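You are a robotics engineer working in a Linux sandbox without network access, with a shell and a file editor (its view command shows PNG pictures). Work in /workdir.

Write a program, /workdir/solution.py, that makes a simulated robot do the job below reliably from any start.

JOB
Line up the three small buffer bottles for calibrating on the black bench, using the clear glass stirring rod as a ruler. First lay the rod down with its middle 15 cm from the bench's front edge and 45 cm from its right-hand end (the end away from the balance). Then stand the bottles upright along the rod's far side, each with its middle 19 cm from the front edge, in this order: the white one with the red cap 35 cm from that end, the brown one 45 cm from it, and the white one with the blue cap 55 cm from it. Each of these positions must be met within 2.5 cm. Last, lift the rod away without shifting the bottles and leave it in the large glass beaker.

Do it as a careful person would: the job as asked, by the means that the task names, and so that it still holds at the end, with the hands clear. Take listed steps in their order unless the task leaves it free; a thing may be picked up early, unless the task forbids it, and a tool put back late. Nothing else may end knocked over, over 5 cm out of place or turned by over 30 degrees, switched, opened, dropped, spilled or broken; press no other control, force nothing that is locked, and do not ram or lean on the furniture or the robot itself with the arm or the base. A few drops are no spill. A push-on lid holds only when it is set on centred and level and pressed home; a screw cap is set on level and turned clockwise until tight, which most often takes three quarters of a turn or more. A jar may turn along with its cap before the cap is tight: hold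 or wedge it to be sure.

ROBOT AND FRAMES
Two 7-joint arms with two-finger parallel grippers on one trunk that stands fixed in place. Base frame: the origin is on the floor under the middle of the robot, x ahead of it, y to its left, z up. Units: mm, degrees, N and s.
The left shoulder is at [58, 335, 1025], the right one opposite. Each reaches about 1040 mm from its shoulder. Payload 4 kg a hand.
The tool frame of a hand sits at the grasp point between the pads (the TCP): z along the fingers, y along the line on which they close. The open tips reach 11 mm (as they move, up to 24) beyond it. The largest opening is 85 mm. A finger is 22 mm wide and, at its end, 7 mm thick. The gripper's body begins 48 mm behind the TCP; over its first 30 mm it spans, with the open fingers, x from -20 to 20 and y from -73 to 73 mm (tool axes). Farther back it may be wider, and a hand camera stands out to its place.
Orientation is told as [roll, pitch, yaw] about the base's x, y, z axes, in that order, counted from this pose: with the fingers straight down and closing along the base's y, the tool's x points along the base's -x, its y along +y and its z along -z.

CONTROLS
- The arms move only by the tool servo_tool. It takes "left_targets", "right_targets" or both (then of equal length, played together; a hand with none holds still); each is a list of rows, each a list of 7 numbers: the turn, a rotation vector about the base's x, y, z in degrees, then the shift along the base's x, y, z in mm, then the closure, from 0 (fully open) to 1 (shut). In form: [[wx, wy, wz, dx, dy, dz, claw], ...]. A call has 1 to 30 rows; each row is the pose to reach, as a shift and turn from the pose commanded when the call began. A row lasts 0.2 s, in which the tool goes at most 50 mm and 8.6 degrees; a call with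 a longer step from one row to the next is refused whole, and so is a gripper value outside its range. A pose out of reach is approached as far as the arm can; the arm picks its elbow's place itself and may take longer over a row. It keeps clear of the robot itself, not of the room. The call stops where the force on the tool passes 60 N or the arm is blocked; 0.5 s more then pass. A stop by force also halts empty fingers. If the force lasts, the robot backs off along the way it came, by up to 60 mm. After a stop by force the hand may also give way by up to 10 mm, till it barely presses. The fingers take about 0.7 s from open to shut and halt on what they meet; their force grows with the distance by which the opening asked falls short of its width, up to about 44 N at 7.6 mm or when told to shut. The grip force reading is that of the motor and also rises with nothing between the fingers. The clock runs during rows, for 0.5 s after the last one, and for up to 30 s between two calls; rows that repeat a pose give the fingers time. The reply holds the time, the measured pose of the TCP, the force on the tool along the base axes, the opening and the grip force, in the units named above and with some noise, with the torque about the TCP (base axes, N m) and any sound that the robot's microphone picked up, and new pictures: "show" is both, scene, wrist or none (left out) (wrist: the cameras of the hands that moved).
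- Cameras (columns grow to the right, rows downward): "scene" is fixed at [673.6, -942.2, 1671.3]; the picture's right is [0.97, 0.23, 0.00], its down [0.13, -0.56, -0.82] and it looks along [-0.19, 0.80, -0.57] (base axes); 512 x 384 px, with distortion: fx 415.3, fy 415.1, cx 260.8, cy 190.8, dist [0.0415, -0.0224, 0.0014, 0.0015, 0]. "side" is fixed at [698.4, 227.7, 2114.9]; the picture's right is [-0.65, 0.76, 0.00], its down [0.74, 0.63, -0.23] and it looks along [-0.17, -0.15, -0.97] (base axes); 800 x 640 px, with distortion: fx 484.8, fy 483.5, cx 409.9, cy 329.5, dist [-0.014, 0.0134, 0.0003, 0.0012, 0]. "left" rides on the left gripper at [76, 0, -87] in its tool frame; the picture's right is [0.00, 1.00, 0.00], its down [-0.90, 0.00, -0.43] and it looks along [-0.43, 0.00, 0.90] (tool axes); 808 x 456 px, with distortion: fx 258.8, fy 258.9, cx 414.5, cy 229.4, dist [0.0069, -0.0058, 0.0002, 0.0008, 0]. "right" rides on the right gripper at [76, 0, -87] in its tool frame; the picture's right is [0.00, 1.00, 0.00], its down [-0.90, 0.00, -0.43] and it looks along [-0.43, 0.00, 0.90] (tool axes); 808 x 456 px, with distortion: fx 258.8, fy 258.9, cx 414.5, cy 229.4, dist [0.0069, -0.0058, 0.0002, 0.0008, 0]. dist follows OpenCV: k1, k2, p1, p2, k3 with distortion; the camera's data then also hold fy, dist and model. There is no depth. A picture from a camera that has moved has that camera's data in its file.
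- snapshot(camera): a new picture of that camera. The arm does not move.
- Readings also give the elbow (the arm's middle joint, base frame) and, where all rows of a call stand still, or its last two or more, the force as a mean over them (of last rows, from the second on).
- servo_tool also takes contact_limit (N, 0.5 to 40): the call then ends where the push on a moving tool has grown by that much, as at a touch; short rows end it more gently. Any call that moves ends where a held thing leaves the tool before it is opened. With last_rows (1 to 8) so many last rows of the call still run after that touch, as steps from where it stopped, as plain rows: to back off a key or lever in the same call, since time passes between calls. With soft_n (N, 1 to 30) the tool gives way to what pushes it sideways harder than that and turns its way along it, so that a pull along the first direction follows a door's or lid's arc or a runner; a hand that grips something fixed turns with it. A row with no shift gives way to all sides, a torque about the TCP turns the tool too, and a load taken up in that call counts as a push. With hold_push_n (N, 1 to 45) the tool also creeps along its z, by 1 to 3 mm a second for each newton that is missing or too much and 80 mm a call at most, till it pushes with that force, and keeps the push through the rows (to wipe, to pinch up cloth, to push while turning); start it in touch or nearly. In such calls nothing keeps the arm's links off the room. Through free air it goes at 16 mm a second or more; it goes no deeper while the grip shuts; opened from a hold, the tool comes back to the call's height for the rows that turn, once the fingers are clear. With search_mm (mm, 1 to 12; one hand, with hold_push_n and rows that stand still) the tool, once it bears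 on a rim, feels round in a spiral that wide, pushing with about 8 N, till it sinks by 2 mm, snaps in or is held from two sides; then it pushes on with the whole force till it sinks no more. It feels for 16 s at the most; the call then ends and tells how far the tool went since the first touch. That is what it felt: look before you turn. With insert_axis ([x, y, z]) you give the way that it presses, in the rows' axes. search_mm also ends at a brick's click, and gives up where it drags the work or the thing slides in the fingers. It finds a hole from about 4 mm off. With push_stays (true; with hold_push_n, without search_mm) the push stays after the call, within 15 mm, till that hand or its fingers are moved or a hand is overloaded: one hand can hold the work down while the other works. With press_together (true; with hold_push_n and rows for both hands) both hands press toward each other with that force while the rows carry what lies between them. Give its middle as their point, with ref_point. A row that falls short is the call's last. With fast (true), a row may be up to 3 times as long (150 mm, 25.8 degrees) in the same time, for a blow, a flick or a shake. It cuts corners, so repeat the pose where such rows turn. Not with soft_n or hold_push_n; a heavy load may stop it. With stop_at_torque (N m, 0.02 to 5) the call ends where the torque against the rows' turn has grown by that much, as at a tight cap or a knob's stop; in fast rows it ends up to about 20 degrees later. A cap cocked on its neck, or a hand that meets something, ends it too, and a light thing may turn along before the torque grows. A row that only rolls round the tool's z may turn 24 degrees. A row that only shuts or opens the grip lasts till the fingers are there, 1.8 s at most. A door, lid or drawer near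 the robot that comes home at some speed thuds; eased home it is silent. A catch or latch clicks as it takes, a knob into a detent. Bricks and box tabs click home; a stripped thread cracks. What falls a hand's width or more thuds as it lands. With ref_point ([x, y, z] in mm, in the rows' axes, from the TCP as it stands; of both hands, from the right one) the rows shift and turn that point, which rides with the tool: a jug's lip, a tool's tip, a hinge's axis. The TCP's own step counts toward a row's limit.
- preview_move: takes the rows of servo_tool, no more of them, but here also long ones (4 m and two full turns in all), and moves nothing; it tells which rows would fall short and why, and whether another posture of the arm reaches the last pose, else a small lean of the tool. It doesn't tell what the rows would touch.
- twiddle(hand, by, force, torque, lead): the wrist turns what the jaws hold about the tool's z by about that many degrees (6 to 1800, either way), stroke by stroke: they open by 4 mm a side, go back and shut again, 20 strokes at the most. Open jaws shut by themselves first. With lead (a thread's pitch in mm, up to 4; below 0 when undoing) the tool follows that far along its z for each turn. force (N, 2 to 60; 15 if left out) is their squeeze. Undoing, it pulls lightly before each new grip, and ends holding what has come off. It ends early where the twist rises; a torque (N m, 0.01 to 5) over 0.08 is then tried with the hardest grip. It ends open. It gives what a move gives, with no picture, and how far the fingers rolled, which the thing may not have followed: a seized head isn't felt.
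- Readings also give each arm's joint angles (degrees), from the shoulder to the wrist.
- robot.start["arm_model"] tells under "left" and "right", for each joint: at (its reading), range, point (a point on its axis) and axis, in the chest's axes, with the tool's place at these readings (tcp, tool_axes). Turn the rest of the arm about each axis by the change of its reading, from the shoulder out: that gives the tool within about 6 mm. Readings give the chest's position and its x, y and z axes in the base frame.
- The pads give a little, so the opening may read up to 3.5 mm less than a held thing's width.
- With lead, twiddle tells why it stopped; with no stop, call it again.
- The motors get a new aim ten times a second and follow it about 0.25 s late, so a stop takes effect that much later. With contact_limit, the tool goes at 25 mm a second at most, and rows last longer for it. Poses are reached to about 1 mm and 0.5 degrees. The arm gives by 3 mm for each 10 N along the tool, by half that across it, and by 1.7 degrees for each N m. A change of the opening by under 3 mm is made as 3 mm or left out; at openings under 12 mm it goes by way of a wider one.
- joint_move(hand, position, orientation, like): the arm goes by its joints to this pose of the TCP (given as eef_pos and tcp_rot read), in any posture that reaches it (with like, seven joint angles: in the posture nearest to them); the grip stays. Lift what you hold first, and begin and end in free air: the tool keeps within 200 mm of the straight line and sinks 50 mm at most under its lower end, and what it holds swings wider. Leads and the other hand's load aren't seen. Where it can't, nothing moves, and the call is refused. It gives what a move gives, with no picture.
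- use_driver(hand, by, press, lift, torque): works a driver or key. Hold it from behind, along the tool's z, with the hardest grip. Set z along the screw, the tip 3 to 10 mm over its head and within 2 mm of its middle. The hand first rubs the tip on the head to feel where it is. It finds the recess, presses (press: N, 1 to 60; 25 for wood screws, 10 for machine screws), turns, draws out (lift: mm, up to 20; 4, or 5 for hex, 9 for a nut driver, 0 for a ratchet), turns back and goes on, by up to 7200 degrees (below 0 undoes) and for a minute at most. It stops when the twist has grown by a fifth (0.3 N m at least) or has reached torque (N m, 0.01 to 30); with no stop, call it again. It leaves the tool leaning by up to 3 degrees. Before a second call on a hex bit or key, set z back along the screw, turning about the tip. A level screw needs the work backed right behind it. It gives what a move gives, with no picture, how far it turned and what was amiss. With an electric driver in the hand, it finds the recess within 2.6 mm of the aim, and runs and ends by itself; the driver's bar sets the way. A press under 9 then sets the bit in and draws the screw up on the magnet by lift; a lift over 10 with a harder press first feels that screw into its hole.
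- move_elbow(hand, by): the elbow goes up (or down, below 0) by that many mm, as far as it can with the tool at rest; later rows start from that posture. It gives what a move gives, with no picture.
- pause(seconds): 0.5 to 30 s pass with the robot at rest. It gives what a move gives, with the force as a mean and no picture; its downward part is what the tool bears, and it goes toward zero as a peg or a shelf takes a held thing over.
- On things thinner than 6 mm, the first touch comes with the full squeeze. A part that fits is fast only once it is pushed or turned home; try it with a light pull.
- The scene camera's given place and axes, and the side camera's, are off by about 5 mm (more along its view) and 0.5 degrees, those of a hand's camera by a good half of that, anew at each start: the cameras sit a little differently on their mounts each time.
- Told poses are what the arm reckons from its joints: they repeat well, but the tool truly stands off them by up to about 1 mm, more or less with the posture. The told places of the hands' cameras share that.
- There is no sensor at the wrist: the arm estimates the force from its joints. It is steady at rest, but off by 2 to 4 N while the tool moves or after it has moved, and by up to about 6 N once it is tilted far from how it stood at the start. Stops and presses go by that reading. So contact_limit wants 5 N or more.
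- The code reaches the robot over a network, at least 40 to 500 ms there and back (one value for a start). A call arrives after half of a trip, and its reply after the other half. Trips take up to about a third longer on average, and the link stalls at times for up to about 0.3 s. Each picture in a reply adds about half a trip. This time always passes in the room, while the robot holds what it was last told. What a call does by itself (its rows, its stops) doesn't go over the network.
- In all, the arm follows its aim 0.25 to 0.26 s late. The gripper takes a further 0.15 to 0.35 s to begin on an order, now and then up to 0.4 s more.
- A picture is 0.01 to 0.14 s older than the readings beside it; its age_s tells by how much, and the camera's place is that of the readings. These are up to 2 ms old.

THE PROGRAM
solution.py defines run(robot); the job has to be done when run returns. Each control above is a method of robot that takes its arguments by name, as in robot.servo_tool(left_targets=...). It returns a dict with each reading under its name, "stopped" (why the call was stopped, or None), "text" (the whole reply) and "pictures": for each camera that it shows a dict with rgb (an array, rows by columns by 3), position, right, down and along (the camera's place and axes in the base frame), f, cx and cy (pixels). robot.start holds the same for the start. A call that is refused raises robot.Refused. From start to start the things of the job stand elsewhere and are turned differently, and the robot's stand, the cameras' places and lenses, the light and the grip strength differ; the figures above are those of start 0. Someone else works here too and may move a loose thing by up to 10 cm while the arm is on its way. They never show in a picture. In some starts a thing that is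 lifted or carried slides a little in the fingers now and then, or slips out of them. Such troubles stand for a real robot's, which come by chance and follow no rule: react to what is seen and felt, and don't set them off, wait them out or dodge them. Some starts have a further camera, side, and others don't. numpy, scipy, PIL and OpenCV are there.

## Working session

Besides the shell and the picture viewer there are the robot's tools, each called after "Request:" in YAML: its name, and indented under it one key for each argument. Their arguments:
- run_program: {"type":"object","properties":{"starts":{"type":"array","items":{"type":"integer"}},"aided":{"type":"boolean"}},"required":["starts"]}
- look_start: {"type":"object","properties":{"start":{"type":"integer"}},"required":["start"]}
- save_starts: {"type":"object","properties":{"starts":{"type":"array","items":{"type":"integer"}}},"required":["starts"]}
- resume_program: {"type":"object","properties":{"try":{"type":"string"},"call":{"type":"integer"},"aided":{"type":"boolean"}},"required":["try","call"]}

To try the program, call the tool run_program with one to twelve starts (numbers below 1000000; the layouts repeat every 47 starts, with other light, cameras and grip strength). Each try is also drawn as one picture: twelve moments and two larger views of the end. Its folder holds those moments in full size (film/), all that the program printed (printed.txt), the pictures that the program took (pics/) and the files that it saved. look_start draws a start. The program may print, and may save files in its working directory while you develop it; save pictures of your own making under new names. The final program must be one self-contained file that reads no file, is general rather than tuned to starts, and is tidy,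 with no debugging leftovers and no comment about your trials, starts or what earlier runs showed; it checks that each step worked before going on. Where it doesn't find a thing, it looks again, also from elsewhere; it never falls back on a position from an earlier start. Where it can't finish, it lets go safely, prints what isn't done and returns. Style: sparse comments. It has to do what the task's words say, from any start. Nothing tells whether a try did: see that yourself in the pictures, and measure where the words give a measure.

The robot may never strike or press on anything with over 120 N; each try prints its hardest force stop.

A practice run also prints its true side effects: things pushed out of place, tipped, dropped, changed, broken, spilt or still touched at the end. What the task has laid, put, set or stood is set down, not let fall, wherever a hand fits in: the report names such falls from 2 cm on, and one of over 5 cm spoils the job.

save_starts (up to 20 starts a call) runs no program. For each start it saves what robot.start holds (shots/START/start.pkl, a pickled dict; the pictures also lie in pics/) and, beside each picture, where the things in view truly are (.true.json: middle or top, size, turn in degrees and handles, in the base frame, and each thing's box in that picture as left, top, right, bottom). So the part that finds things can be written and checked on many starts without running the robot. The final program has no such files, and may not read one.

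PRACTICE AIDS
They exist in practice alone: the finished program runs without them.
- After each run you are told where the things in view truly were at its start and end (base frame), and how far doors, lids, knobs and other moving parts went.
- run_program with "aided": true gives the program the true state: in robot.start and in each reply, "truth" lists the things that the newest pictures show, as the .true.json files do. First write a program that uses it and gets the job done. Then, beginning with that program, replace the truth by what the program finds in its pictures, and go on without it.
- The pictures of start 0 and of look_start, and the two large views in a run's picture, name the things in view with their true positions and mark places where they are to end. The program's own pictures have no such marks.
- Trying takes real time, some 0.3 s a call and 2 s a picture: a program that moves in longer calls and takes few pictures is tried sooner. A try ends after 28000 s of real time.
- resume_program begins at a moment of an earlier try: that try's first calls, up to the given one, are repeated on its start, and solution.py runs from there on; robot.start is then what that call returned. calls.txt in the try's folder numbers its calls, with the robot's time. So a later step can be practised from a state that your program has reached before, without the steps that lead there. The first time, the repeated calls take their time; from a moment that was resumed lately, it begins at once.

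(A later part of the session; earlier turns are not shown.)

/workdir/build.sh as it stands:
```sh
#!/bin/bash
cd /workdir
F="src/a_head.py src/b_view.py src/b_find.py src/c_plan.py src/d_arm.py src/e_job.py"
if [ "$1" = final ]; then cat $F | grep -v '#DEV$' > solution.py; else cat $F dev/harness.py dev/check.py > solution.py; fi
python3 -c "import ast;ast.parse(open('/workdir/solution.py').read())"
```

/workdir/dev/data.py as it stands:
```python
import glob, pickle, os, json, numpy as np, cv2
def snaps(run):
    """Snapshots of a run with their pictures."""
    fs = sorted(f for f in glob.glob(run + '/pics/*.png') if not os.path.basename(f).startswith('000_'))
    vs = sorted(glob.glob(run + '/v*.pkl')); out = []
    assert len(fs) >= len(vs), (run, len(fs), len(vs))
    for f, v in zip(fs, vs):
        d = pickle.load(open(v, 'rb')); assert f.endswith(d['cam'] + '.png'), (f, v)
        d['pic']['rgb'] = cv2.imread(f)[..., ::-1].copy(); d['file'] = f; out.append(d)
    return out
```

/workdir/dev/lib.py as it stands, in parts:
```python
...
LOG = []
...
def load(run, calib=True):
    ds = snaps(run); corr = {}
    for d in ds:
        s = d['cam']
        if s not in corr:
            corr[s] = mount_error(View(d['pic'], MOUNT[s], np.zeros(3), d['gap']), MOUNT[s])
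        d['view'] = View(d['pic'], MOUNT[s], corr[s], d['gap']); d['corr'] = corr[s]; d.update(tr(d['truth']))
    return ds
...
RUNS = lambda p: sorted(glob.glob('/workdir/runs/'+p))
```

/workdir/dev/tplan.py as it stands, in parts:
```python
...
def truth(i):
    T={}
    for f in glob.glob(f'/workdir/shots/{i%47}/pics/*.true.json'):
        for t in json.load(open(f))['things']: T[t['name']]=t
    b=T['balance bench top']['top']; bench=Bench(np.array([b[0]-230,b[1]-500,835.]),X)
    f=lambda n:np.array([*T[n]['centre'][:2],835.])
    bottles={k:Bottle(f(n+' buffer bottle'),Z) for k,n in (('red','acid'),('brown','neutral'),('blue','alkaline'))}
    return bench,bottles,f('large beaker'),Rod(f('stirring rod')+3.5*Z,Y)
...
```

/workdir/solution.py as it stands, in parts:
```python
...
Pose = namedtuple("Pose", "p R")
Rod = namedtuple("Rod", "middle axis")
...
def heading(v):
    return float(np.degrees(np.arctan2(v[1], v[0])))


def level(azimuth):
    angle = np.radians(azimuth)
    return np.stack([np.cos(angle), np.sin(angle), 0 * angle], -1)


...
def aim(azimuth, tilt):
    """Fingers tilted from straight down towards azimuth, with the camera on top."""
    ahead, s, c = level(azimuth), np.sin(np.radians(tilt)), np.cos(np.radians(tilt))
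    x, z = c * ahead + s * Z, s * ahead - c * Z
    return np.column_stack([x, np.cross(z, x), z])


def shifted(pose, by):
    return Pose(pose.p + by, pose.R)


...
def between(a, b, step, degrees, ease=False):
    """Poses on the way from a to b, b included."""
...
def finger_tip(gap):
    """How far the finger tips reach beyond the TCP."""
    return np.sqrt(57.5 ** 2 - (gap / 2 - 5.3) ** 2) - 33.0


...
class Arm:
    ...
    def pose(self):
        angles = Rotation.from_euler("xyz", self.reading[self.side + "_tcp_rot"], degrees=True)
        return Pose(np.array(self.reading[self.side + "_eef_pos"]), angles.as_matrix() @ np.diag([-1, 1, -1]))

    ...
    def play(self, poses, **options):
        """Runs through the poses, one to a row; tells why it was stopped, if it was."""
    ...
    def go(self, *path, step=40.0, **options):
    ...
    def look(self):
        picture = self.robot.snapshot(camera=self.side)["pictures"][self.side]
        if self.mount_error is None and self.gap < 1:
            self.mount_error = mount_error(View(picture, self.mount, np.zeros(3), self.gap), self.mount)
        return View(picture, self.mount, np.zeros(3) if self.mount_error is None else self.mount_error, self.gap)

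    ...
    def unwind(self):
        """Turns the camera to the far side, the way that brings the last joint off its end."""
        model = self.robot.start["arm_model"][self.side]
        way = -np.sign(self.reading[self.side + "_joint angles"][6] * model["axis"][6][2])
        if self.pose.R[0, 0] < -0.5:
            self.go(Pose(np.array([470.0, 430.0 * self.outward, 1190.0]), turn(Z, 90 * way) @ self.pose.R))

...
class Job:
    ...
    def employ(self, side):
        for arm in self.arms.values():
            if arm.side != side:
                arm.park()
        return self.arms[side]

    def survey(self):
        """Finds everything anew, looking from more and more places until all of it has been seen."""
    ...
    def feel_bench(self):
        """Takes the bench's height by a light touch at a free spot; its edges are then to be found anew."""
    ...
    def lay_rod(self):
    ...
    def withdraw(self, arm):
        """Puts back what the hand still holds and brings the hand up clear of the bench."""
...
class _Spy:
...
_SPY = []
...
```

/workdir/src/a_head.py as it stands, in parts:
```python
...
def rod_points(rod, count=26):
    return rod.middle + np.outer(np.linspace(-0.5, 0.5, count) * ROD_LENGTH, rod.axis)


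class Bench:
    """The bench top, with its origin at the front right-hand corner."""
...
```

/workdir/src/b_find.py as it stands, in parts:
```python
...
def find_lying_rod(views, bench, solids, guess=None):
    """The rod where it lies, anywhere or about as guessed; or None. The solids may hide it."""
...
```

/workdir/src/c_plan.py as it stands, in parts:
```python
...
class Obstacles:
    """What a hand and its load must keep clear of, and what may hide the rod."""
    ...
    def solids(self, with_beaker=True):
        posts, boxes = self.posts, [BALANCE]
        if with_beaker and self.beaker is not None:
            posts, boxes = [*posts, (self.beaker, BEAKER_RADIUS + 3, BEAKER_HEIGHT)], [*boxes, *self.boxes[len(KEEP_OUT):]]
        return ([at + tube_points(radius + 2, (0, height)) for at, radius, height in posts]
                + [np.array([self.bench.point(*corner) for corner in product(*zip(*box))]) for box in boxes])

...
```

Request:
run_program:
  starts: [0,1,3,4]
  aided: true

```text
start 0: the program ran to its end; ended at 213 s after 119 calls; force stops 0; side effects: none; picture: runs/014_start0/film.png
truly, at the start (base frame, mm): stirring rod middle [722.0, -202.0, 838.0], turned 90.0 degrees; balance bench top top [760.0, 50.0, 835.0], turned 0.0 degrees; acid buffer bottle middle [839.0, -180.0, 900.0], turned -29.0 degrees; neutral buffer bottle middle [859.0, -81.0, 900.0], turned 76.0 degrees; alkaline buffer bottle middle [868.0, 58.0, 900.0], turned -17.0 degrees; large beaker middle [611.0, 419.0, 908.0], turned 176.0 degrees
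truly, at the end (base frame, mm): stirring rod middle [757.0, -202.0, 838.0], turned 91.0 degrees; balance bench top top [760.0, 50.0, 835.0], turned 0.0 degrees; acid buffer bottle middle [839.0, -180.0, 900.0], turned -29.0 degrees; neutral buffer bottle middle [859.0, -81.0, 900.0], turned 76.0 degrees; alkaline buffer bottle middle [868.0, 58.0, 900.0], turned -17.0 degrees; large beaker middle [611.0, 419.0, 908.0], turned 176.0 degrees; bottle cap middle [839.0, -180.0, 959.0], turned -29.0 degrees; bottle cap middle [859.0, -81.0, 959.0], turned 76.0 degrees; bottle cap middle [868.0, 58.0, 959.0], turned -17.0 degrees; bench balance tare key middle [703.0, 571.0, 939.0], slid to -0.0 (shut 0.0, open 2.0)
truly, parts that move: bench balance tare key slides from 0 (shut) to 2 (open) mm: -0 at the start, -0 to -0 on the way, -0 at the end
20 right [722.0, -202.0, 838.0] [722.0, -202.0, 838.0] 6.1 [720.0, -202.0, 852.0] [848.0, 856.0] [707.0, -202.0, 853.0] [848.0, 858.0] 6.1
23 the fingers missed the rod [740.0, -202.0, 838.0]
26 the fingers missed the rod [745.0, -202.0, 838.0]
29 the fingers missed the rod [748.0, -202.0, 838.0]
32 the fingers missed the rod [757.0, -202.0, 838.0]

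start 1: the program ran to its end; ended at 231 s after 119 calls; force stops 0; side effects: none; picture: runs/014_start1/film.png
truly, at the start (base frame, mm): stirring rod middle [765.0, -160.0, 838.0], turned 90.0 degrees; balance bench top top [760.0, 100.0, 835.0], turned 0.0 degrees; acid buffer bottle middle [836.0, -209.0, 900.0], turned -57.0 degrees; neutral buffer bottle middle [856.0, -73.0, 900.0], turned -118.0 degrees; alkaline buffer bottle middle [845.0, 258.0, 900.0], turned -41.0 degrees; large beaker middle [855.0, 453.0, 908.0], turned -61.0 degrees
truly, at the end (base frame, mm): stirring rod middle [810.0, -159.0, 838.0], turned 90.0 degrees; balance bench top top [760.0, 100.0, 835.0], turned 0.0 degrees; acid buffer bottle middle [842.0, -209.0, 900.0], turned -55.0 degrees; neutral buffer bottle middle [856.0, -73.0, 900.0], turned -118.0 degrees; alkaline buffer bottle middle [845.0, 258.0, 900.0], turned -41.0 degrees; large beaker middle [855.0, 453.0, 908.0], turned -61.0 degrees; bottle cap middle [842.0, -209.0, 959.0], turned -55.0 degrees; bottle cap middle [845.0, 258.0, 959.0], turned -41.0 degrees; bottle cap middle [856.0, -73.0, 959.0], turned -118.0 degrees
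truly, parts that move: bench balance tare key slides from 0 (shut) to 2 (open) mm: -0 at the start, -0 to -0 on the way, -0 at the end
20 right [765.0, -160.0, 838.0] [767.0, -160.0, 838.0] 6.4 [765.0, -161.0, 848.0] [844.0, 853.0] [751.0, -161.0, 853.0] [848.0, 858.0] 5.9
23 the fingers missed the rod [785.0, -160.0, 838.0]
26 stopped in row 4 (right hand): the held thing left the tool; the commanded pose is now the measured one [804.0, -159.0, 838.0]
29 the fingers missed the rod [806.0, -159.0, 838.0]
32 the fingers missed the rod [810.0, -159.0, 838.0]

start 3: the program crashed; ended at 127 s after 62 calls; force stops 0; side effects: glass rod was dragged, not carried; picture: runs/014_start3/film.png
truly, at the start (base frame, mm): stirring rod middle [746.0, -186.0, 838.0], turned 90.0 degrees; balance bench top top [760.0, 100.0, 835.0], turned 0.0 degrees; acid buffer bottle middle [830.0, -177.0, 900.0], turned 14.0 degrees; neutral buffer bottle middle [860.0, -50.0, 900.0], turned 0.0 degrees; alkaline buffer bottle middle [838.0, 318.0, 900.0], turned 4.0 degrees; large beaker middle [738.0, 332.0, 908.0], turned 91.0 degrees
truly, at the end (base frame, mm): stirring rod middle [801.0, -106.0, 838.0], turned 88.0 degrees; balance bench top top [760.0, 100.0, 835.0], turned 0.0 degrees; acid buffer bottle middle [830.0, -177.0, 900.0], turned 14.0 degrees; neutral buffer bottle middle [860.0, -50.0, 900.0], turned 0.0 degrees; alkaline buffer bottle middle [838.0, 318.0, 900.0], turned 4.0 degrees; large beaker middle [738.0, 332.0, 908.0], turned 91.0 degrees; bottle cap middle [830.0, -177.0, 959.0], turned 14.0 degrees; bottle cap middle [860.0, -50.0, 959.0], turned 0.0 degrees; spares drawer middle [741.0, -4.0, 680.0], slid to 0.0 (shut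 0.0, open 350.0); bench balance tare key middle [703.0, 621.0, 939.0], slid to -0.0 (shut 0.0, open 2.0); bottle cap middle [838.0, 318.0, 959.0], turned 4.0 degrees
truly, parts that move: bench balance tare key slides from 0 (shut) to 2 (open) mm: -0 at the start, -0 to -0 on the way, -0 at the end; spares drawer slides from 0 (shut) to 350 (open) mm: 0 at the start, 0 to 0 on the way, 0 at the end
20 the rod is not where it was [789.0, -105.0, 839.0]
23 stopped in row 3 (right hand): the held thing left the tool; the commanded pose is now the measured one [791.0, -106.0, 838.0]
26 the fingers missed the rod [794.0, -106.0, 838.0]
Traceback (most recent call last):
  File "solution.py", line 1167, in run
    for arm in job.arms_in_turn(): job.withdraw(arm)
                                   ~~~~~~~~~~~~^^^^^
  File "solution.py", line 1042, in withdraw
    arm.go(*(drawn_in(arm.side, shifted(start, h * Z), -X) for h in (up / 3, up)), step=15.0)
    ~~~~~~^^^^^^^^^^^^^^^^^^^^^^^^^^^^^^^^^^^^^^^^^^^^^^^^^^^^^^^^^^^^^^^^^^^^^^^^^^^^^^^^^^^
  File "solution.py", line 786, in go
    raise Setback(f"the {self.side} hand fell short of its aim")
<run_path>.Setback: the right hand fell short of its aim

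start 4: the program ran to its end; ended at 183 s after 95 calls; force stops 0; side effects: none; picture: runs/014_start4/film.png
truly, at the start (base frame, mm): stirring rod middle [744.0, -225.0, 838.0], turned 90.0 degrees; balance bench top top [760.0, 50.0, 835.0], turned 0.0 degrees; acid buffer bottle middle [864.0, -192.0, 900.0], turned 150.0 degrees; neutral buffer bottle middle [875.0, -105.0, 900.0], turned 99.0 degrees; alkaline buffer bottle middle [844.0, 186.0, 900.0], turned 43.0 degrees; large beaker middle [632.0, 237.0, 908.0], turned 48.0 degrees
truly, at the end (base frame, mm): stirring rod middle [739.0, -254.0, 839.0], turned 91.0 degrees; balance bench top top [760.0, 50.0, 835.0], turned 0.0 degrees; acid buffer bottle middle [864.0, -192.0, 900.0], turned 150.0 degrees; neutral buffer bottle middle [875.0, -105.0, 900.0], turned 99.0 degrees; alkaline buffer bottle middle [844.0, 186.0, 900.0], turned 43.0 degrees; large beaker middle [632.0, 237.0, 908.0], turned 48.0 degrees; bottle cap middle [844.0, 186.0, 959.0], turned 43.0 degrees; bottle cap middle [864.0, -192.0, 959.0], turned 150.0 degrees; bottle cap middle [875.0, -105.0, 959.0], turned 99.0 degrees; bench balance tare key middle [703.0, 571.0, 939.0], slid to -0.0 (shut 0.0, open 2.0)
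truly, parts that move: bench balance tare key slides from 0 (shut) to 2 (open) mm: -0 at the start, -0 to -0 on the way, -0 at the end; spares drawer slides from 0 (shut) to 350 (open) mm: 0 at the start, 0 to 0 on the way, 0 at the end
20 the rod is not where it was [691.0, -255.0, 839.0]
23 the fingers missed the rod [694.0, -256.0, 838.0]
26 right [711.0, -255.0, 839.0] [711.0, -255.0, 838.0] 5.4 [710.0, -255.0, 854.0] [848.0, 860.0] [696.0, -255.0, 854.0] [848.0, 860.0] 5.4
29 the fingers missed the rod [719.0, -255.0, 838.0]
32 no plan [739.0, -254.0, 839.0]
```

```bash
cd /workdir; grep -v '#' runs/014_start3/log.txt | tail -5 | cut -c1-200; cat > dev/exp_rake.py <<'E'

def run(robot):
    spy=_Spy(robot); _SPY.append(spy)
    job=Job(spy)
    for a in job.arms.values(): a.unwind()
    job.survey(); job.feel_bench(); job.survey()
    arm=job.employ('right')
    for tilt,gap,h in ((20,50,2),(28,50,2),(36,50,2),(44,20,2)):
        arm.opening=gap
        try:
          for k in range(2):
            T=spy.truth['rod']; rod=Rod(np.array(T['centre'],float)*(1,1,0)+(job.bench.height+3.5)*Z,level(T['yaw']))
            ahead=np.cross(rod.axis,Z); ahead*=np.sign(ahead[0])
            R=aim(heading(ahead),tilt)
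            p=Pose(rod.middle+12*ahead+(h-3.5)*Z-R@(-11,0,finger_tip(gap)),R)
            if k==0: arm.go(shifted(p,-120*R[:,2]),shifted(p,-25*R[:,2]),step=25.); arm.look()
          arm.go(shifted(p,-25*R[:,2]))
          arm.go(p,step=5.,contact_limit=8)
          a=spy.truth['rod']['centre']
          st=arm.play(between(p,shifted(p,-38*ahead),4,2),contact_limit=8); F=arm.reading['right_force']; q=arm.pose.p-p.p
          arm.go(shifted(arm.pose,8*ahead+4*Z),shifted(arm.pose,8*ahead+60*Z),step=15.); arm.look()
          print(tilt,T['centre'],a,st,F,q,spy.truth['rod']['centre'],spy.truth['rod']['yaw'])
        except Setback as e: print(tilt,e,spy.truth['rod']['centre'])
    job.withdraw(arm); job.survey(); print(job.lay_rod())
E
./build.sh; cat dev/exp_rake.py >> solution.py
```

```text
      ~ rod [791.0, -106.0, 838.0] -> [794.0, -106.0, 838.0] 88.0 93 [835.0, 842.0]
60 122.9 r ['grip', 'take_rod'] [780.9, -105.4, 862.0] [26.4, 0.2, -91.9] F [-2.2, -1.8, 7.9] gap 0.0 q [18, 55, -7, 60, 24, 43, 53]  []
      ~ rod [794.0, -106.0, 838.0] -> [801.0, -106.0, 838.0] 88.0 18 [834.0, 843.0]
61 124.8 r ['grip', 'withdraw'] [780.9, -105.8, 862.2] [26.5, 0.1, -91.9] F [-0.1, -2.3, 2.1] gap 14.9 q [18, 54, -7, 61, 24, 43, 53]  []
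62 126.5 r ['withdraw'] [779.9, -106.2, 913.2] [26.0, 0.1, -91.9] F [0.1, -1.8, -0.9] gap 14.9 q [18, 52, -9, 56, 22, 50, 55]  []
```

Request:
run_program:
  starts: [0,1,4,65]
  aided: true

```text
start 0: the program ran to its end; ended at 133 s after 80 calls; force stops 0; side effects: none; picture: runs/015_start0/film.png
truly, at the start (base frame, mm): stirring rod middle [722.0, -202.0, 838.0], turned 90.0 degrees; balance bench top top [760.0, 50.0, 835.0], turned 0.0 degrees; acid buffer bottle middle [839.0, -180.0, 900.0], turned -29.0 degrees; neutral buffer bottle middle [859.0, -81.0, 900.0], turned 76.0 degrees; alkaline buffer bottle middle [868.0, 58.0, 900.0], turned -17.0 degrees; large beaker middle [611.0, 419.0, 908.0], turned 176.0 degrees
truly, at the end (base frame, mm): stirring rod middle [678.0, 3.0, 838.0], turned 90.0 degrees; balance bench top top [760.0, 50.0, 835.0], turned 0.0 degrees; acid buffer bottle middle [839.0, -180.0, 900.0], turned -29.0 degrees; neutral buffer bottle middle [859.0, -81.0, 900.0], turned 76.0 degrees; alkaline buffer bottle middle [868.0, 58.0, 900.0], turned -17.0 degrees; large beaker middle [611.0, 419.0, 908.0], turned 176.0 degrees; bottle cap middle [859.0, -81.0, 959.0], turned 76.0 degrees; bottle cap middle [868.0, 58.0, 959.0], turned -17.0 degrees; bottle cap middle [839.0, -180.0, 959.0], turned -29.0 degrees; bench balance tare key middle [703.0, 571.0, 939.0], slid to -0.0 (shut 0.0, open 2.0)
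truly, parts that move: bench balance tare key slides from 0 (shut) to 2 (open) mm: -0 at the start, -0 to -0 on the way, -0 at the end
20 [722.0, -202.0, 838.0] [722.0, -202.0, 838.0] None [1.3, 1.4, -0.2] [-38.1   0.5   0.3] [690.0, -202.0, 838.0] 90.0
28 [690.0, -202.0, 838.0] [690.0, -202.0, 838.0] None [2.5, 2.2, 1.4] [-38.4  -0.1   0.7] [658.0, -201.0, 838.0] 90.0
36 [658.0, -201.0, 838.0] [658.0, -201.0, 838.0] None [-1.1, 1.1, 6.6] [-38.6   0.4   4. ] [638.0, -200.0, 838.0] 90.0
44 [638.0, -200.0, 838.0] [638.0, -200.0, 838.0] None [3.7, 1.9, 5.4] [-36.3   0.2   3.8] [611.0, -200.0, 838.0] 90.0
True

start 1: the program ran to its end; ended at 146 s after 80 calls; force stops 0; side effects: none; picture: runs/015_start1/film.png
truly, at the start (base frame, mm): stirring rod middle [765.0, -160.0, 838.0], turned 90.0 degrees; balance bench top top [760.0, 100.0, 835.0], turned 0.0 degrees; acid buffer bottle middle [836.0, -209.0, 900.0], turned -57.0 degrees; neutral buffer bottle middle [856.0, -73.0, 900.0], turned -118.0 degrees; alkaline buffer bottle middle [845.0, 258.0, 900.0], turned -41.0 degrees; large beaker middle [855.0, 453.0, 908.0], turned -61.0 degrees
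truly, at the end (base frame, mm): stirring rod middle [677.0, 53.0, 838.0], turned 90.0 degrees; balance bench top top [760.0, 100.0, 835.0], turned 0.0 degrees; acid buffer bottle middle [836.0, -209.0, 900.0], turned -57.0 degrees; neutral buffer bottle middle [856.0, -73.0, 900.0], turned -118.0 degrees; alkaline buffer bottle middle [845.0, 258.0, 900.0], turned -41.0 degrees; large beaker middle [855.0, 453.0, 908.0], turned -61.0 degrees; bottle cap middle [856.0, -73.0, 959.0], turned -118.0 degrees; bottle cap middle [845.0, 258.0, 959.0], turned -41.0 degrees; bottle cap middle [836.0, -209.0, 959.0], turned -57.0 degrees; bench balance tare key middle [703.0, 621.0, 939.0], slid to -0.0 (shut 0.0, open 2.0)
truly, parts that move: bench balance tare key slides from 0 (shut) to 2 (open) mm: -0 at the start, -0 to -0 on the way, -0 at the end
20 [765.0, -160.0, 838.0] [765.0, -160.0, 838.0] None [-0.2, -1.5, 0.5] [-38.5  -0.2   1.6] [735.0, -161.0, 838.0] 90.0
28 [735.0, -161.0, 838.0] [735.0, -161.0, 838.0] None [-0.4, -2.2, -0.4] [-38.8  -0.3   0.5] [704.0, -161.0, 838.0] 90.0
36 [704.0, -161.0, 838.0] [704.0, -161.0, 838.0] stopped in row 10 (right hand): the force on the tool changed by as much as was asked; the commanded pose now lies on the row's line, as far along as the tool got [0.4, -2.5, 1.0] [-36.2   0.9   4.8] [682.0, -160.0, 838.0] 90.0
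44 [682.0, -160.0, 838.0] [682.0, -160.0, 838.0] None [-2.5, -2.3, 4.5] [-38.4   0.1   1.6] [665.0, -161.0, 838.0] 90.0
True

start 4: the program ran to its end; ended at 140 s after 80 calls; force stops 0; side effects: none; picture: runs/015_start4/film.png
truly, at the start (base frame, mm): stirring rod middle [744.0, -225.0, 838.0], turned 90.0 degrees; balance bench top top [760.0, 50.0, 835.0], turned 0.0 degrees; acid buffer bottle middle [864.0, -192.0, 900.0], turned 150.0 degrees; neutral buffer bottle middle [875.0, -105.0, 900.0], turned 99.0 degrees; alkaline buffer bottle middle [844.0, 186.0, 900.0], turned 43.0 degrees; large beaker middle [632.0, 237.0, 908.0], turned 48.0 degrees
truly, at the end (base frame, mm): stirring rod middle [676.0, 2.0, 838.0], turned 90.0 degrees; balance bench top top [760.0, 50.0, 835.0], turned 0.0 degrees; acid buffer bottle middle [864.0, -192.0, 900.0], turned 150.0 degrees; neutral buffer bottle middle [875.0, -105.0, 900.0], turned 99.0 degrees; alkaline buffer bottle middle [844.0, 186.0, 900.0], turned 43.0 degrees; large beaker middle [632.0, 237.0, 908.0], turned 48.0 degrees; bottle cap middle [875.0, -105.0, 959.0], turned 99.0 degrees; bottle cap middle [844.0, 186.0, 959.0], turned 43.0 degrees; bottle cap middle [864.0, -192.0, 959.0], turned 150.0 degrees; spares drawer middle [741.0, -54.0, 680.0], slid to 0.0 (shut 0.0, open 350.0); bench balance tare key middle [703.0, 571.0, 939.0], slid to -0.0 (shut 0.0, open 2.0)
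truly, parts that move: bench balance tare key slides from 0 (shut) to 2 (open) mm: -0 at the start, -0 to -0 on the way, -0 at the end; spares drawer slides from 0 (shut) to 350 (open) mm: 0 at the start, 0 to 0 on the way, 0 at the end
20 [744.0, -225.0, 838.0] [744.0, -225.0, 838.0] None [0.5, -1.7, -0.2] [-37.7   0.9   1.2] [714.0, -225.0, 838.0] 90.0
28 [714.0, -225.0, 838.0] [714.0, -225.0, 838.0] None [-0.1, -1.0, 0.6] [-37.8   0.3  -0.3] [682.0, -225.0, 838.0] 90.0
36 [682.0, -225.0, 838.0] [682.0, -225.0, 838.0] stopped in row 9 (right hand): the force on the tool changed by as much as was asked; the commanded pose now lies on the row's line, as far along as the tool got [-0.4, -1.1, 0.9] [-25.    0.5   3.3] [663.0, -225.0, 838.0] 90.0
44 [663.0, -225.0, 838.0] [663.0, -225.0, 838.0] None [2.1, 0.0, 4.7] [-35.7   0.4   3.6] [639.0, -224.0, 838.0] 90.0
True

start 65: the program crashed; ended at 123 s after 70 calls; force stops 0; side effects: glass rod was dragged, not carried; picture: runs/015_start65/film.png
truly, at the start (base frame, mm): stirring rod middle [817.0, -200.0, 838.0], turned 90.0 degrees; balance bench top top [810.0, 100.0, 835.0], turned 0.0 degrees; acid buffer bottle middle [906.0, -216.0, 900.0], turned 153.0 degrees; neutral buffer bottle middle [923.0, -73.0, 900.0], turned -63.0 degrees; alkaline buffer bottle middle [909.0, 278.0, 900.0], turned 172.0 degrees; large beaker middle [880.0, 433.0, 908.0], turned 88.0 degrees
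truly, at the end (base frame, mm): stirring rod middle [711.0, -200.0, 838.0], turned 90.0 degrees; balance bench top top [810.0, 100.0, 835.0], turned 0.0 degrees; acid buffer bottle middle [906.0, -216.0, 900.0], turned 153.0 degrees; neutral buffer bottle middle [923.0, -73.0, 900.0], turned -63.0 degrees; alkaline buffer bottle middle [909.0, 278.0, 900.0], turned 172.0 degrees; large beaker middle [880.0, 433.0, 908.0], turned 88.0 degrees; bottle cap middle [906.0, -216.0, 959.0], turned 153.0 degrees; bottle cap middle [923.0, -73.0, 959.0], turned -63.0 degrees; spares drawer middle [791.0, -4.0, 680.0], slid to 0.0 (shut 0.0, open 350.0)
truly, parts that move: bench balance tare key slides from 0 (shut) to 2 (open) mm: -0 at the start, -0 to -0 on the way, -0 at the end; spares drawer slides from 0 (shut) to 350 (open) mm: 0 at the start, 0 to 0 on the way, 0 at the end
20 [817.0, -200.0, 838.0] [817.0, -200.0, 838.0] None [0.4, 0.7, -0.8] [-38.7   0.   -0.9] [785.0, -200.0, 838.0] 90.0
28 [785.0, -200.0, 838.0] [785.0, -200.0, 838.0] None [0.7, -0.3, -0.4] [-38.2   0.5  -0.6] [753.0, -200.0, 838.0] 90.0
36 [753.0, -200.0, 838.0] [753.0, -200.0, 838.0] None [1.1, -0.9, 2.9] [-39.2   0.5   2.1] [736.0, -200.0, 838.0] 90.0
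44 [736.0, -200.0, 838.0] [736.0, -200.0, 838.0] None [2.6, -0.9, 4.5] [-36.7   0.3   4. ] [711.0, -200.0, 838.0] 90.0
Traceback (most recent call last):
  File "solution.py", line 1168, in run
    job.withdraw(arm); job.survey(); print(job.lay_rod())
                                           ~~~~~~~~~~~^^
  File "solution.py", line 958, in lay_rod
    arm, _ = self.take_rod(plan)
             ~~~~~~~~~~~~~^^^^^^
  File "solution.py", line 941, in take_rod
    self.watch_rod(arm, 6)
    ~~~~~~~~~~~~~~^^^^^^^^
  File "solution.py", line 917, in watch_rod
    raise Setback("the rod is not where it was")
<run_path>.Setback: the rod is not where it was
```

```bash
cd /workdir; tail -16 runs/015_start65/log.txt | cut -c1-220; tail -3 runs/014_start3/calls.txt | cut -c1-600; cat > /tmp/a3.py <<'E'
import sys; sys.path.insert(0,'/workdir/dev')
from lib import *
ds=load('/workdir/runs/015_start65')
ims=[d['view'].picture['rgb'][...,::-1].copy() for d in ds[-3:]]
cv2.imwrite('/workdir/view/a1.png',np.vstack([np.hstack(ims[:2]),np.hstack([ims[2],ims[2]*0])]))
E
python3 /tmp/a3.py
```

```text
      # beaker 2 err [ 5.9 -0. ] | beaker/0.27/0.20
      # rod 2 err [ 0.8 -2. ] 89.5 | rod/0.15
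61 109.6 l ['hover', 'park'] [390.0, 540.3, 1200.2] [-0.1, 36.1, 179.9] F [2.6, -0.2, -0.6] gap 0.0 q [87, 10, 155, 97, -38, 79, 70]  []
62 113.3 r ['take_rod', 'lay_rod'] [698.8, -276.6, 1034.9] [-0.1, 0.1, -90.5] F [-0.1, 0.9, 0.5] gap 20.0 q [4, 52, -3, 26, 2, 102, 84]  []
63 114.7 r ['take_rod', 'lay_rod'] [711.3, -277.7, 919.0] [-0.1, 0.1, -90.7] F [-0.6, -0.2, 0.3] gap 20.0 q [3, 55, -3, 43, 3, 83, 84]  []
64 snap 15 right ['watch_rod', 'take_rod']
      # rod 1 err [ 0.3 -2. ] 89.8 | rod/0.07
65 116.1 r ['take_rod', 'lay_rod'] [710.2, -276.3, 920.1] [0.3, -0.3, -90.1] F [-0.5, -0.8, -0.1] gap 20.0 q [4, 54, -3, 44, 3, 82, 84]  []
66 119.0 r ['take_rod', 'lay_rod'] [711.9, -277.4, 870.6] [-0.1, 0.1, -90.1] F [0.0, -0.9, 0.7] gap 20.0 q [3, 56, -4, 48, 3, 76, 84]  []
67 snap 16 right ['watch_rod', 'take_rod']
      # rod 1 err [ 0.8 -2.5] 89.8 | rod/0.04
68 122.1 r ['feel', 'take_rod'] [711.3, -277.1, 859.5] [0.0, 0.0, -90.2] F [-0.5, 0.2, 5.0] gap 20.0 q [3, 57, -4, 49, 3, 74, 84]  []
69 123.0 r ['take_rod', 'lay_rod'] [711.3, -277.1, 859.5] [0.1, 0.0, -90.2] F [0.6, -0.7, 4.9] gap 20.0 q [3, 57, -4, 50, 3, 74, 84]  []
70 snap 17 right ['watch_rod', 'take_rod']
      # rod 1 err None | rod/0.03
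      # SETBACK the rod is not where it was | 
60 122.9 s servo_tool
61 124.8 s servo_tool
62 126.5 s servo_tool
```

View /workdir/view/a1.png

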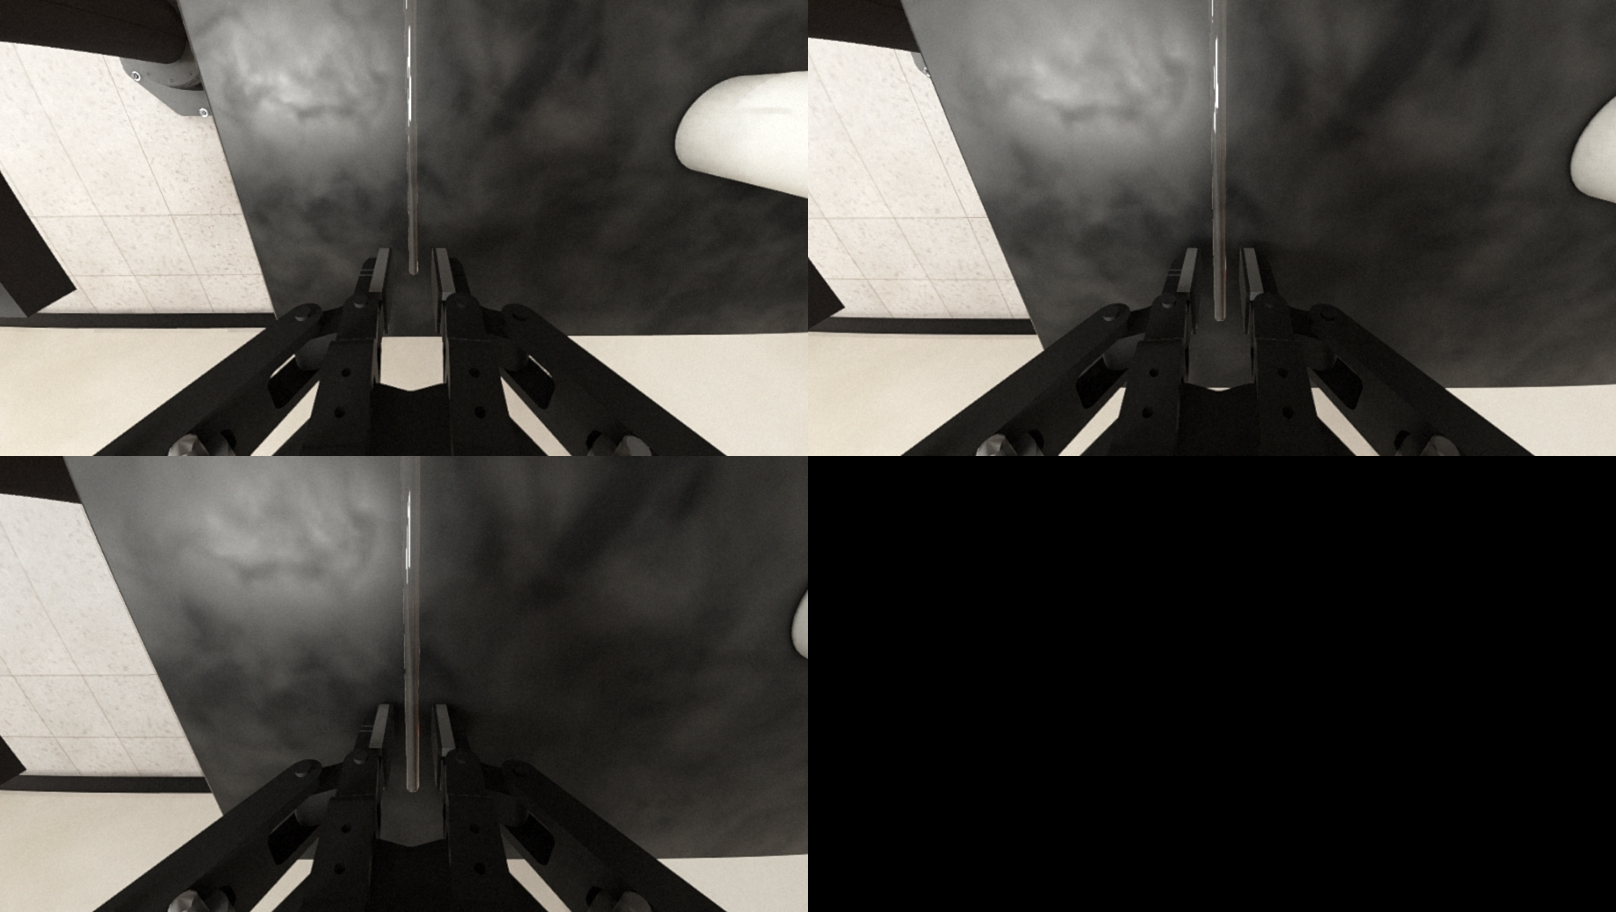

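```bash
cd /workdir; cat > /tmp/a4.py <<'E'
import sys; sys.path.insert(0,'/workdir/dev')
from lib import *
import lib
from multiprocessing import Pool
def f(r):
    try: ds=load(r)
    except Exception as e: return []
    out=[]
    for i,d in enumerate(ds):
        if 'watch_rod' in d['who'] and 'rod' in d['seen']: vs=[d['view']]; kind='close'
        elif 'survey' in d['who'] and d['cam']=='right' and i and 'survey' in ds[i-1]['who'] and d['rod'].middle[2]<842 and i<12: vs=[d['view'],ds[i-1]['view']]; kind='far'
        else: continue
        b=d['bench']; b=Bench(b.corner+(7.5,3,0),X); sol=Obstacles(b,d['bottles'],d['beaker']).solids(); rod=d['rod']
        guess=rod if kind=='close' else None
        s=find_lying_rod(vs,b,sol,guess); sc=lib.LOG[-1][1]
        e=(s.middle-rod.middle) if s else np.full(3,99.)
        side=np.cross(rod.axis,Z)
        mask=np.array([p+o*side+h*Z for p in rod_points(rod,2) for o in (-5,5) for h in (-4,4)])
        find_lying_rod(vs,b,sol+[mask],guess); fs=lib.LOG[-1][1]
        out.append((r.split('/')[-1],d['n'],kind,sc,fs,e@side,e@rod.axis))
    return out
if __name__=='__main__':
    res=sum(Pool(2).map(f,RUNS('013_*')+RUNS('014_*')+RUNS('015_*')),[])
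    np.set_printoptions(precision=3)
    for k in ('close','far'):
        a=np.array([x[3:] for x in res if x[2]==k]); print(k,len(a))
        for lab,c in zip(('true','false','lat','along'),a.T): print('  ',lab,np.percentile(c,[0,2,10,50,90,98,100]))
        for x in sorted([x for x in res if x[2]==k],key=lambda x:x[3])[:4]: print('    ',x[:3],np.array(x[3:]))
        for x in sorted([x for x in res if x[2]==k],key=lambda x:-x[4])[:3]: print('    F',x[:3],np.array(x[3:]))
E
time python3 /tmp/a4.py
```

```text
close 119
   true [0.01  0.04  0.066 0.094 0.122 0.152 0.17 ]
   false [0.    0.    0.    0.    0.    0.002 0.011]
   lat [-3.    -2.497 -1.5    0.     1.5    3.866 99.   ]
   along [-6.5   -5.003 -2.599  0.     0.604  2.824 99.   ]
     ('013_start62', 26, 'close') [ 0.01  0.   99.   99.  ]
     ('015_start65', 17, 'close') [ 0.032  0.    99.    99.   ]
     ('015_start65', 16, 'close') [ 0.035  0.    -0.5   -2.   ]
     ('014_start4', 6, 'close') [0.047 0.    0.    0.   ]
    F ('013_start65', 6, 'close') [ 0.066  0.011 -1.    -3.5  ]
    F ('013_start62', 6, 'close') [ 0.069  0.007 -1.392 -3.544]
    F ('014_start4', 21, 'close') [0.094 0.002 0.    0.   ]
far 56
   true [0.106 0.117 0.122 0.147 0.161 0.166 0.168]
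   false [-0.001 -0.001 -0.    -0.     0.003  0.003  0.004]
   lat [-0.5   -0.007  0.5    2.     3.005  3.5    3.509]
   along [-3.996 -1.92  -1.002  0.752  2.498  3.95   5.498]
     ('013_start65', 8, 'far') [ 0.106 -0.     1.996 -0.504]
     ('014_start3', 8, 'far') [0.117 0.001 0.5   0.   ]
     ('013_start60', 4, 'far') [ 0.117 -0.     1.998  5.498]
     ('013_start60', 2, 'far') [ 0.117 -0.001  2.     4.   ]
    F ('014_start3', 2, 'far') [ 0.147  0.004  0.5   -0.5  ]
    F ('013_start70', 4, 'far') [0.158 0.003 2.    0.5  ]
    F ('015_start0', 2, 'far') [0.152 0.003 2.    1.5  ]
real	1m41.994s
user	3m8.687s
sys	0m11.680s
```

```bash
cd /workdir; cat > dev/slides.py <<'E'
import re,sys,glob,numpy as np
from scipy.spatial.transform import Rotation
def scan(r):
    pend={}; held={}; out=[]; pos={}
    for l in open(r+'/log.txt'):
        m=re.match(r'\s+~ (\w+) (\[.*?\]) -> (\[.*?\]) (\S+) (\S+) (\[.*\])',l)
        if m:
            pos[m[1]]=(np.array(eval(m[3])),float(m[4]),float(m[5]),eval(m[6])); pend[m[1]]=np.array(eval(m[3]))-eval(m[2]); continue
        m=re.match(r'(\d+) (\S+) ([lr]) (\[.*?\]) (\[.*?\]) (\[.*?\]) F (\[.*?\]) gap (\S+)',l)
        if not m: continue
        p=np.array(eval(m[5])); R=Rotation.from_euler('xyz',eval(m[6]),degrees=True).as_matrix()@np.diag([-1,1,-1]); gap=float(m[8])
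        for k,d in pend.items():
            c=pos[k][0]; rel=(c-p)@R
            want={'rod':7,'brown':40}.get(k,35)
            if k!='beaker' and abs(gap-want)<3 and np.linalg.norm(rel)<130:
                if k in held and np.linalg.norm(rel-held[k])>3.5: out.append(f'call {m[1]} {k} slid {np.round(rel-held[k])} {m[4]}')
                held[k]=rel
            else:
                held.pop(k,None)
                if np.linalg.norm(d)>6 and not(k=='rod' and c[2]>900 and np.linalg.norm(d)<25): out.append(f'call {m[1]} {k} moved {d} to {c} tilt {pos[k][2]} gap {gap} {m[4]}')
        if gap>50 or 15<gap<31: held.clear()
        pend={}
    return out
for pat in sys.argv[1:]:
    for r in sorted(glob.glob('/workdir/runs/'+pat)):
        for o in scan(r): print(r.split('/')[-1],o)
E
python3 dev/slides.py '010*' '011*' '013*' | cut -c1-170
```

```text
011_start7 call 21 rod moved [-10.  67.   1.] to [ 781. -163.  839.] tilt 59.0 gap 20.0 ['take_rod', 'lay_rod']
013_start62 call 108 rod moved [-12.  61.   1.] to [664.  59. 839.] tilt 72.0 gap 20.0 ['take_rod', 'stow_rod']
013_start65 call 22 rod moved [41. 63.  1.] to [ 858. -137.  839.] tilt 171.0 gap 20.0 ['take_rod', 'lay_rod']
013_start67 call 69 brown moved [-43.  33. -23.] to [820. -20. 900.] tilt 0.0 gap 0.0 ['stand_bottle', '<genexpr>']
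013_start67 call 86 brown moved [-29.  23. -25.] to [794.   1. 900.] tilt 1.0 gap 0.0 ['stand_bottle', '<genexpr>']
013_start69 call 128 rod moved [-23. -14. -18.] to [649. -10. 839.] tilt 6.0 gap 0.0 ['stow_rod', '<genexpr>']
```

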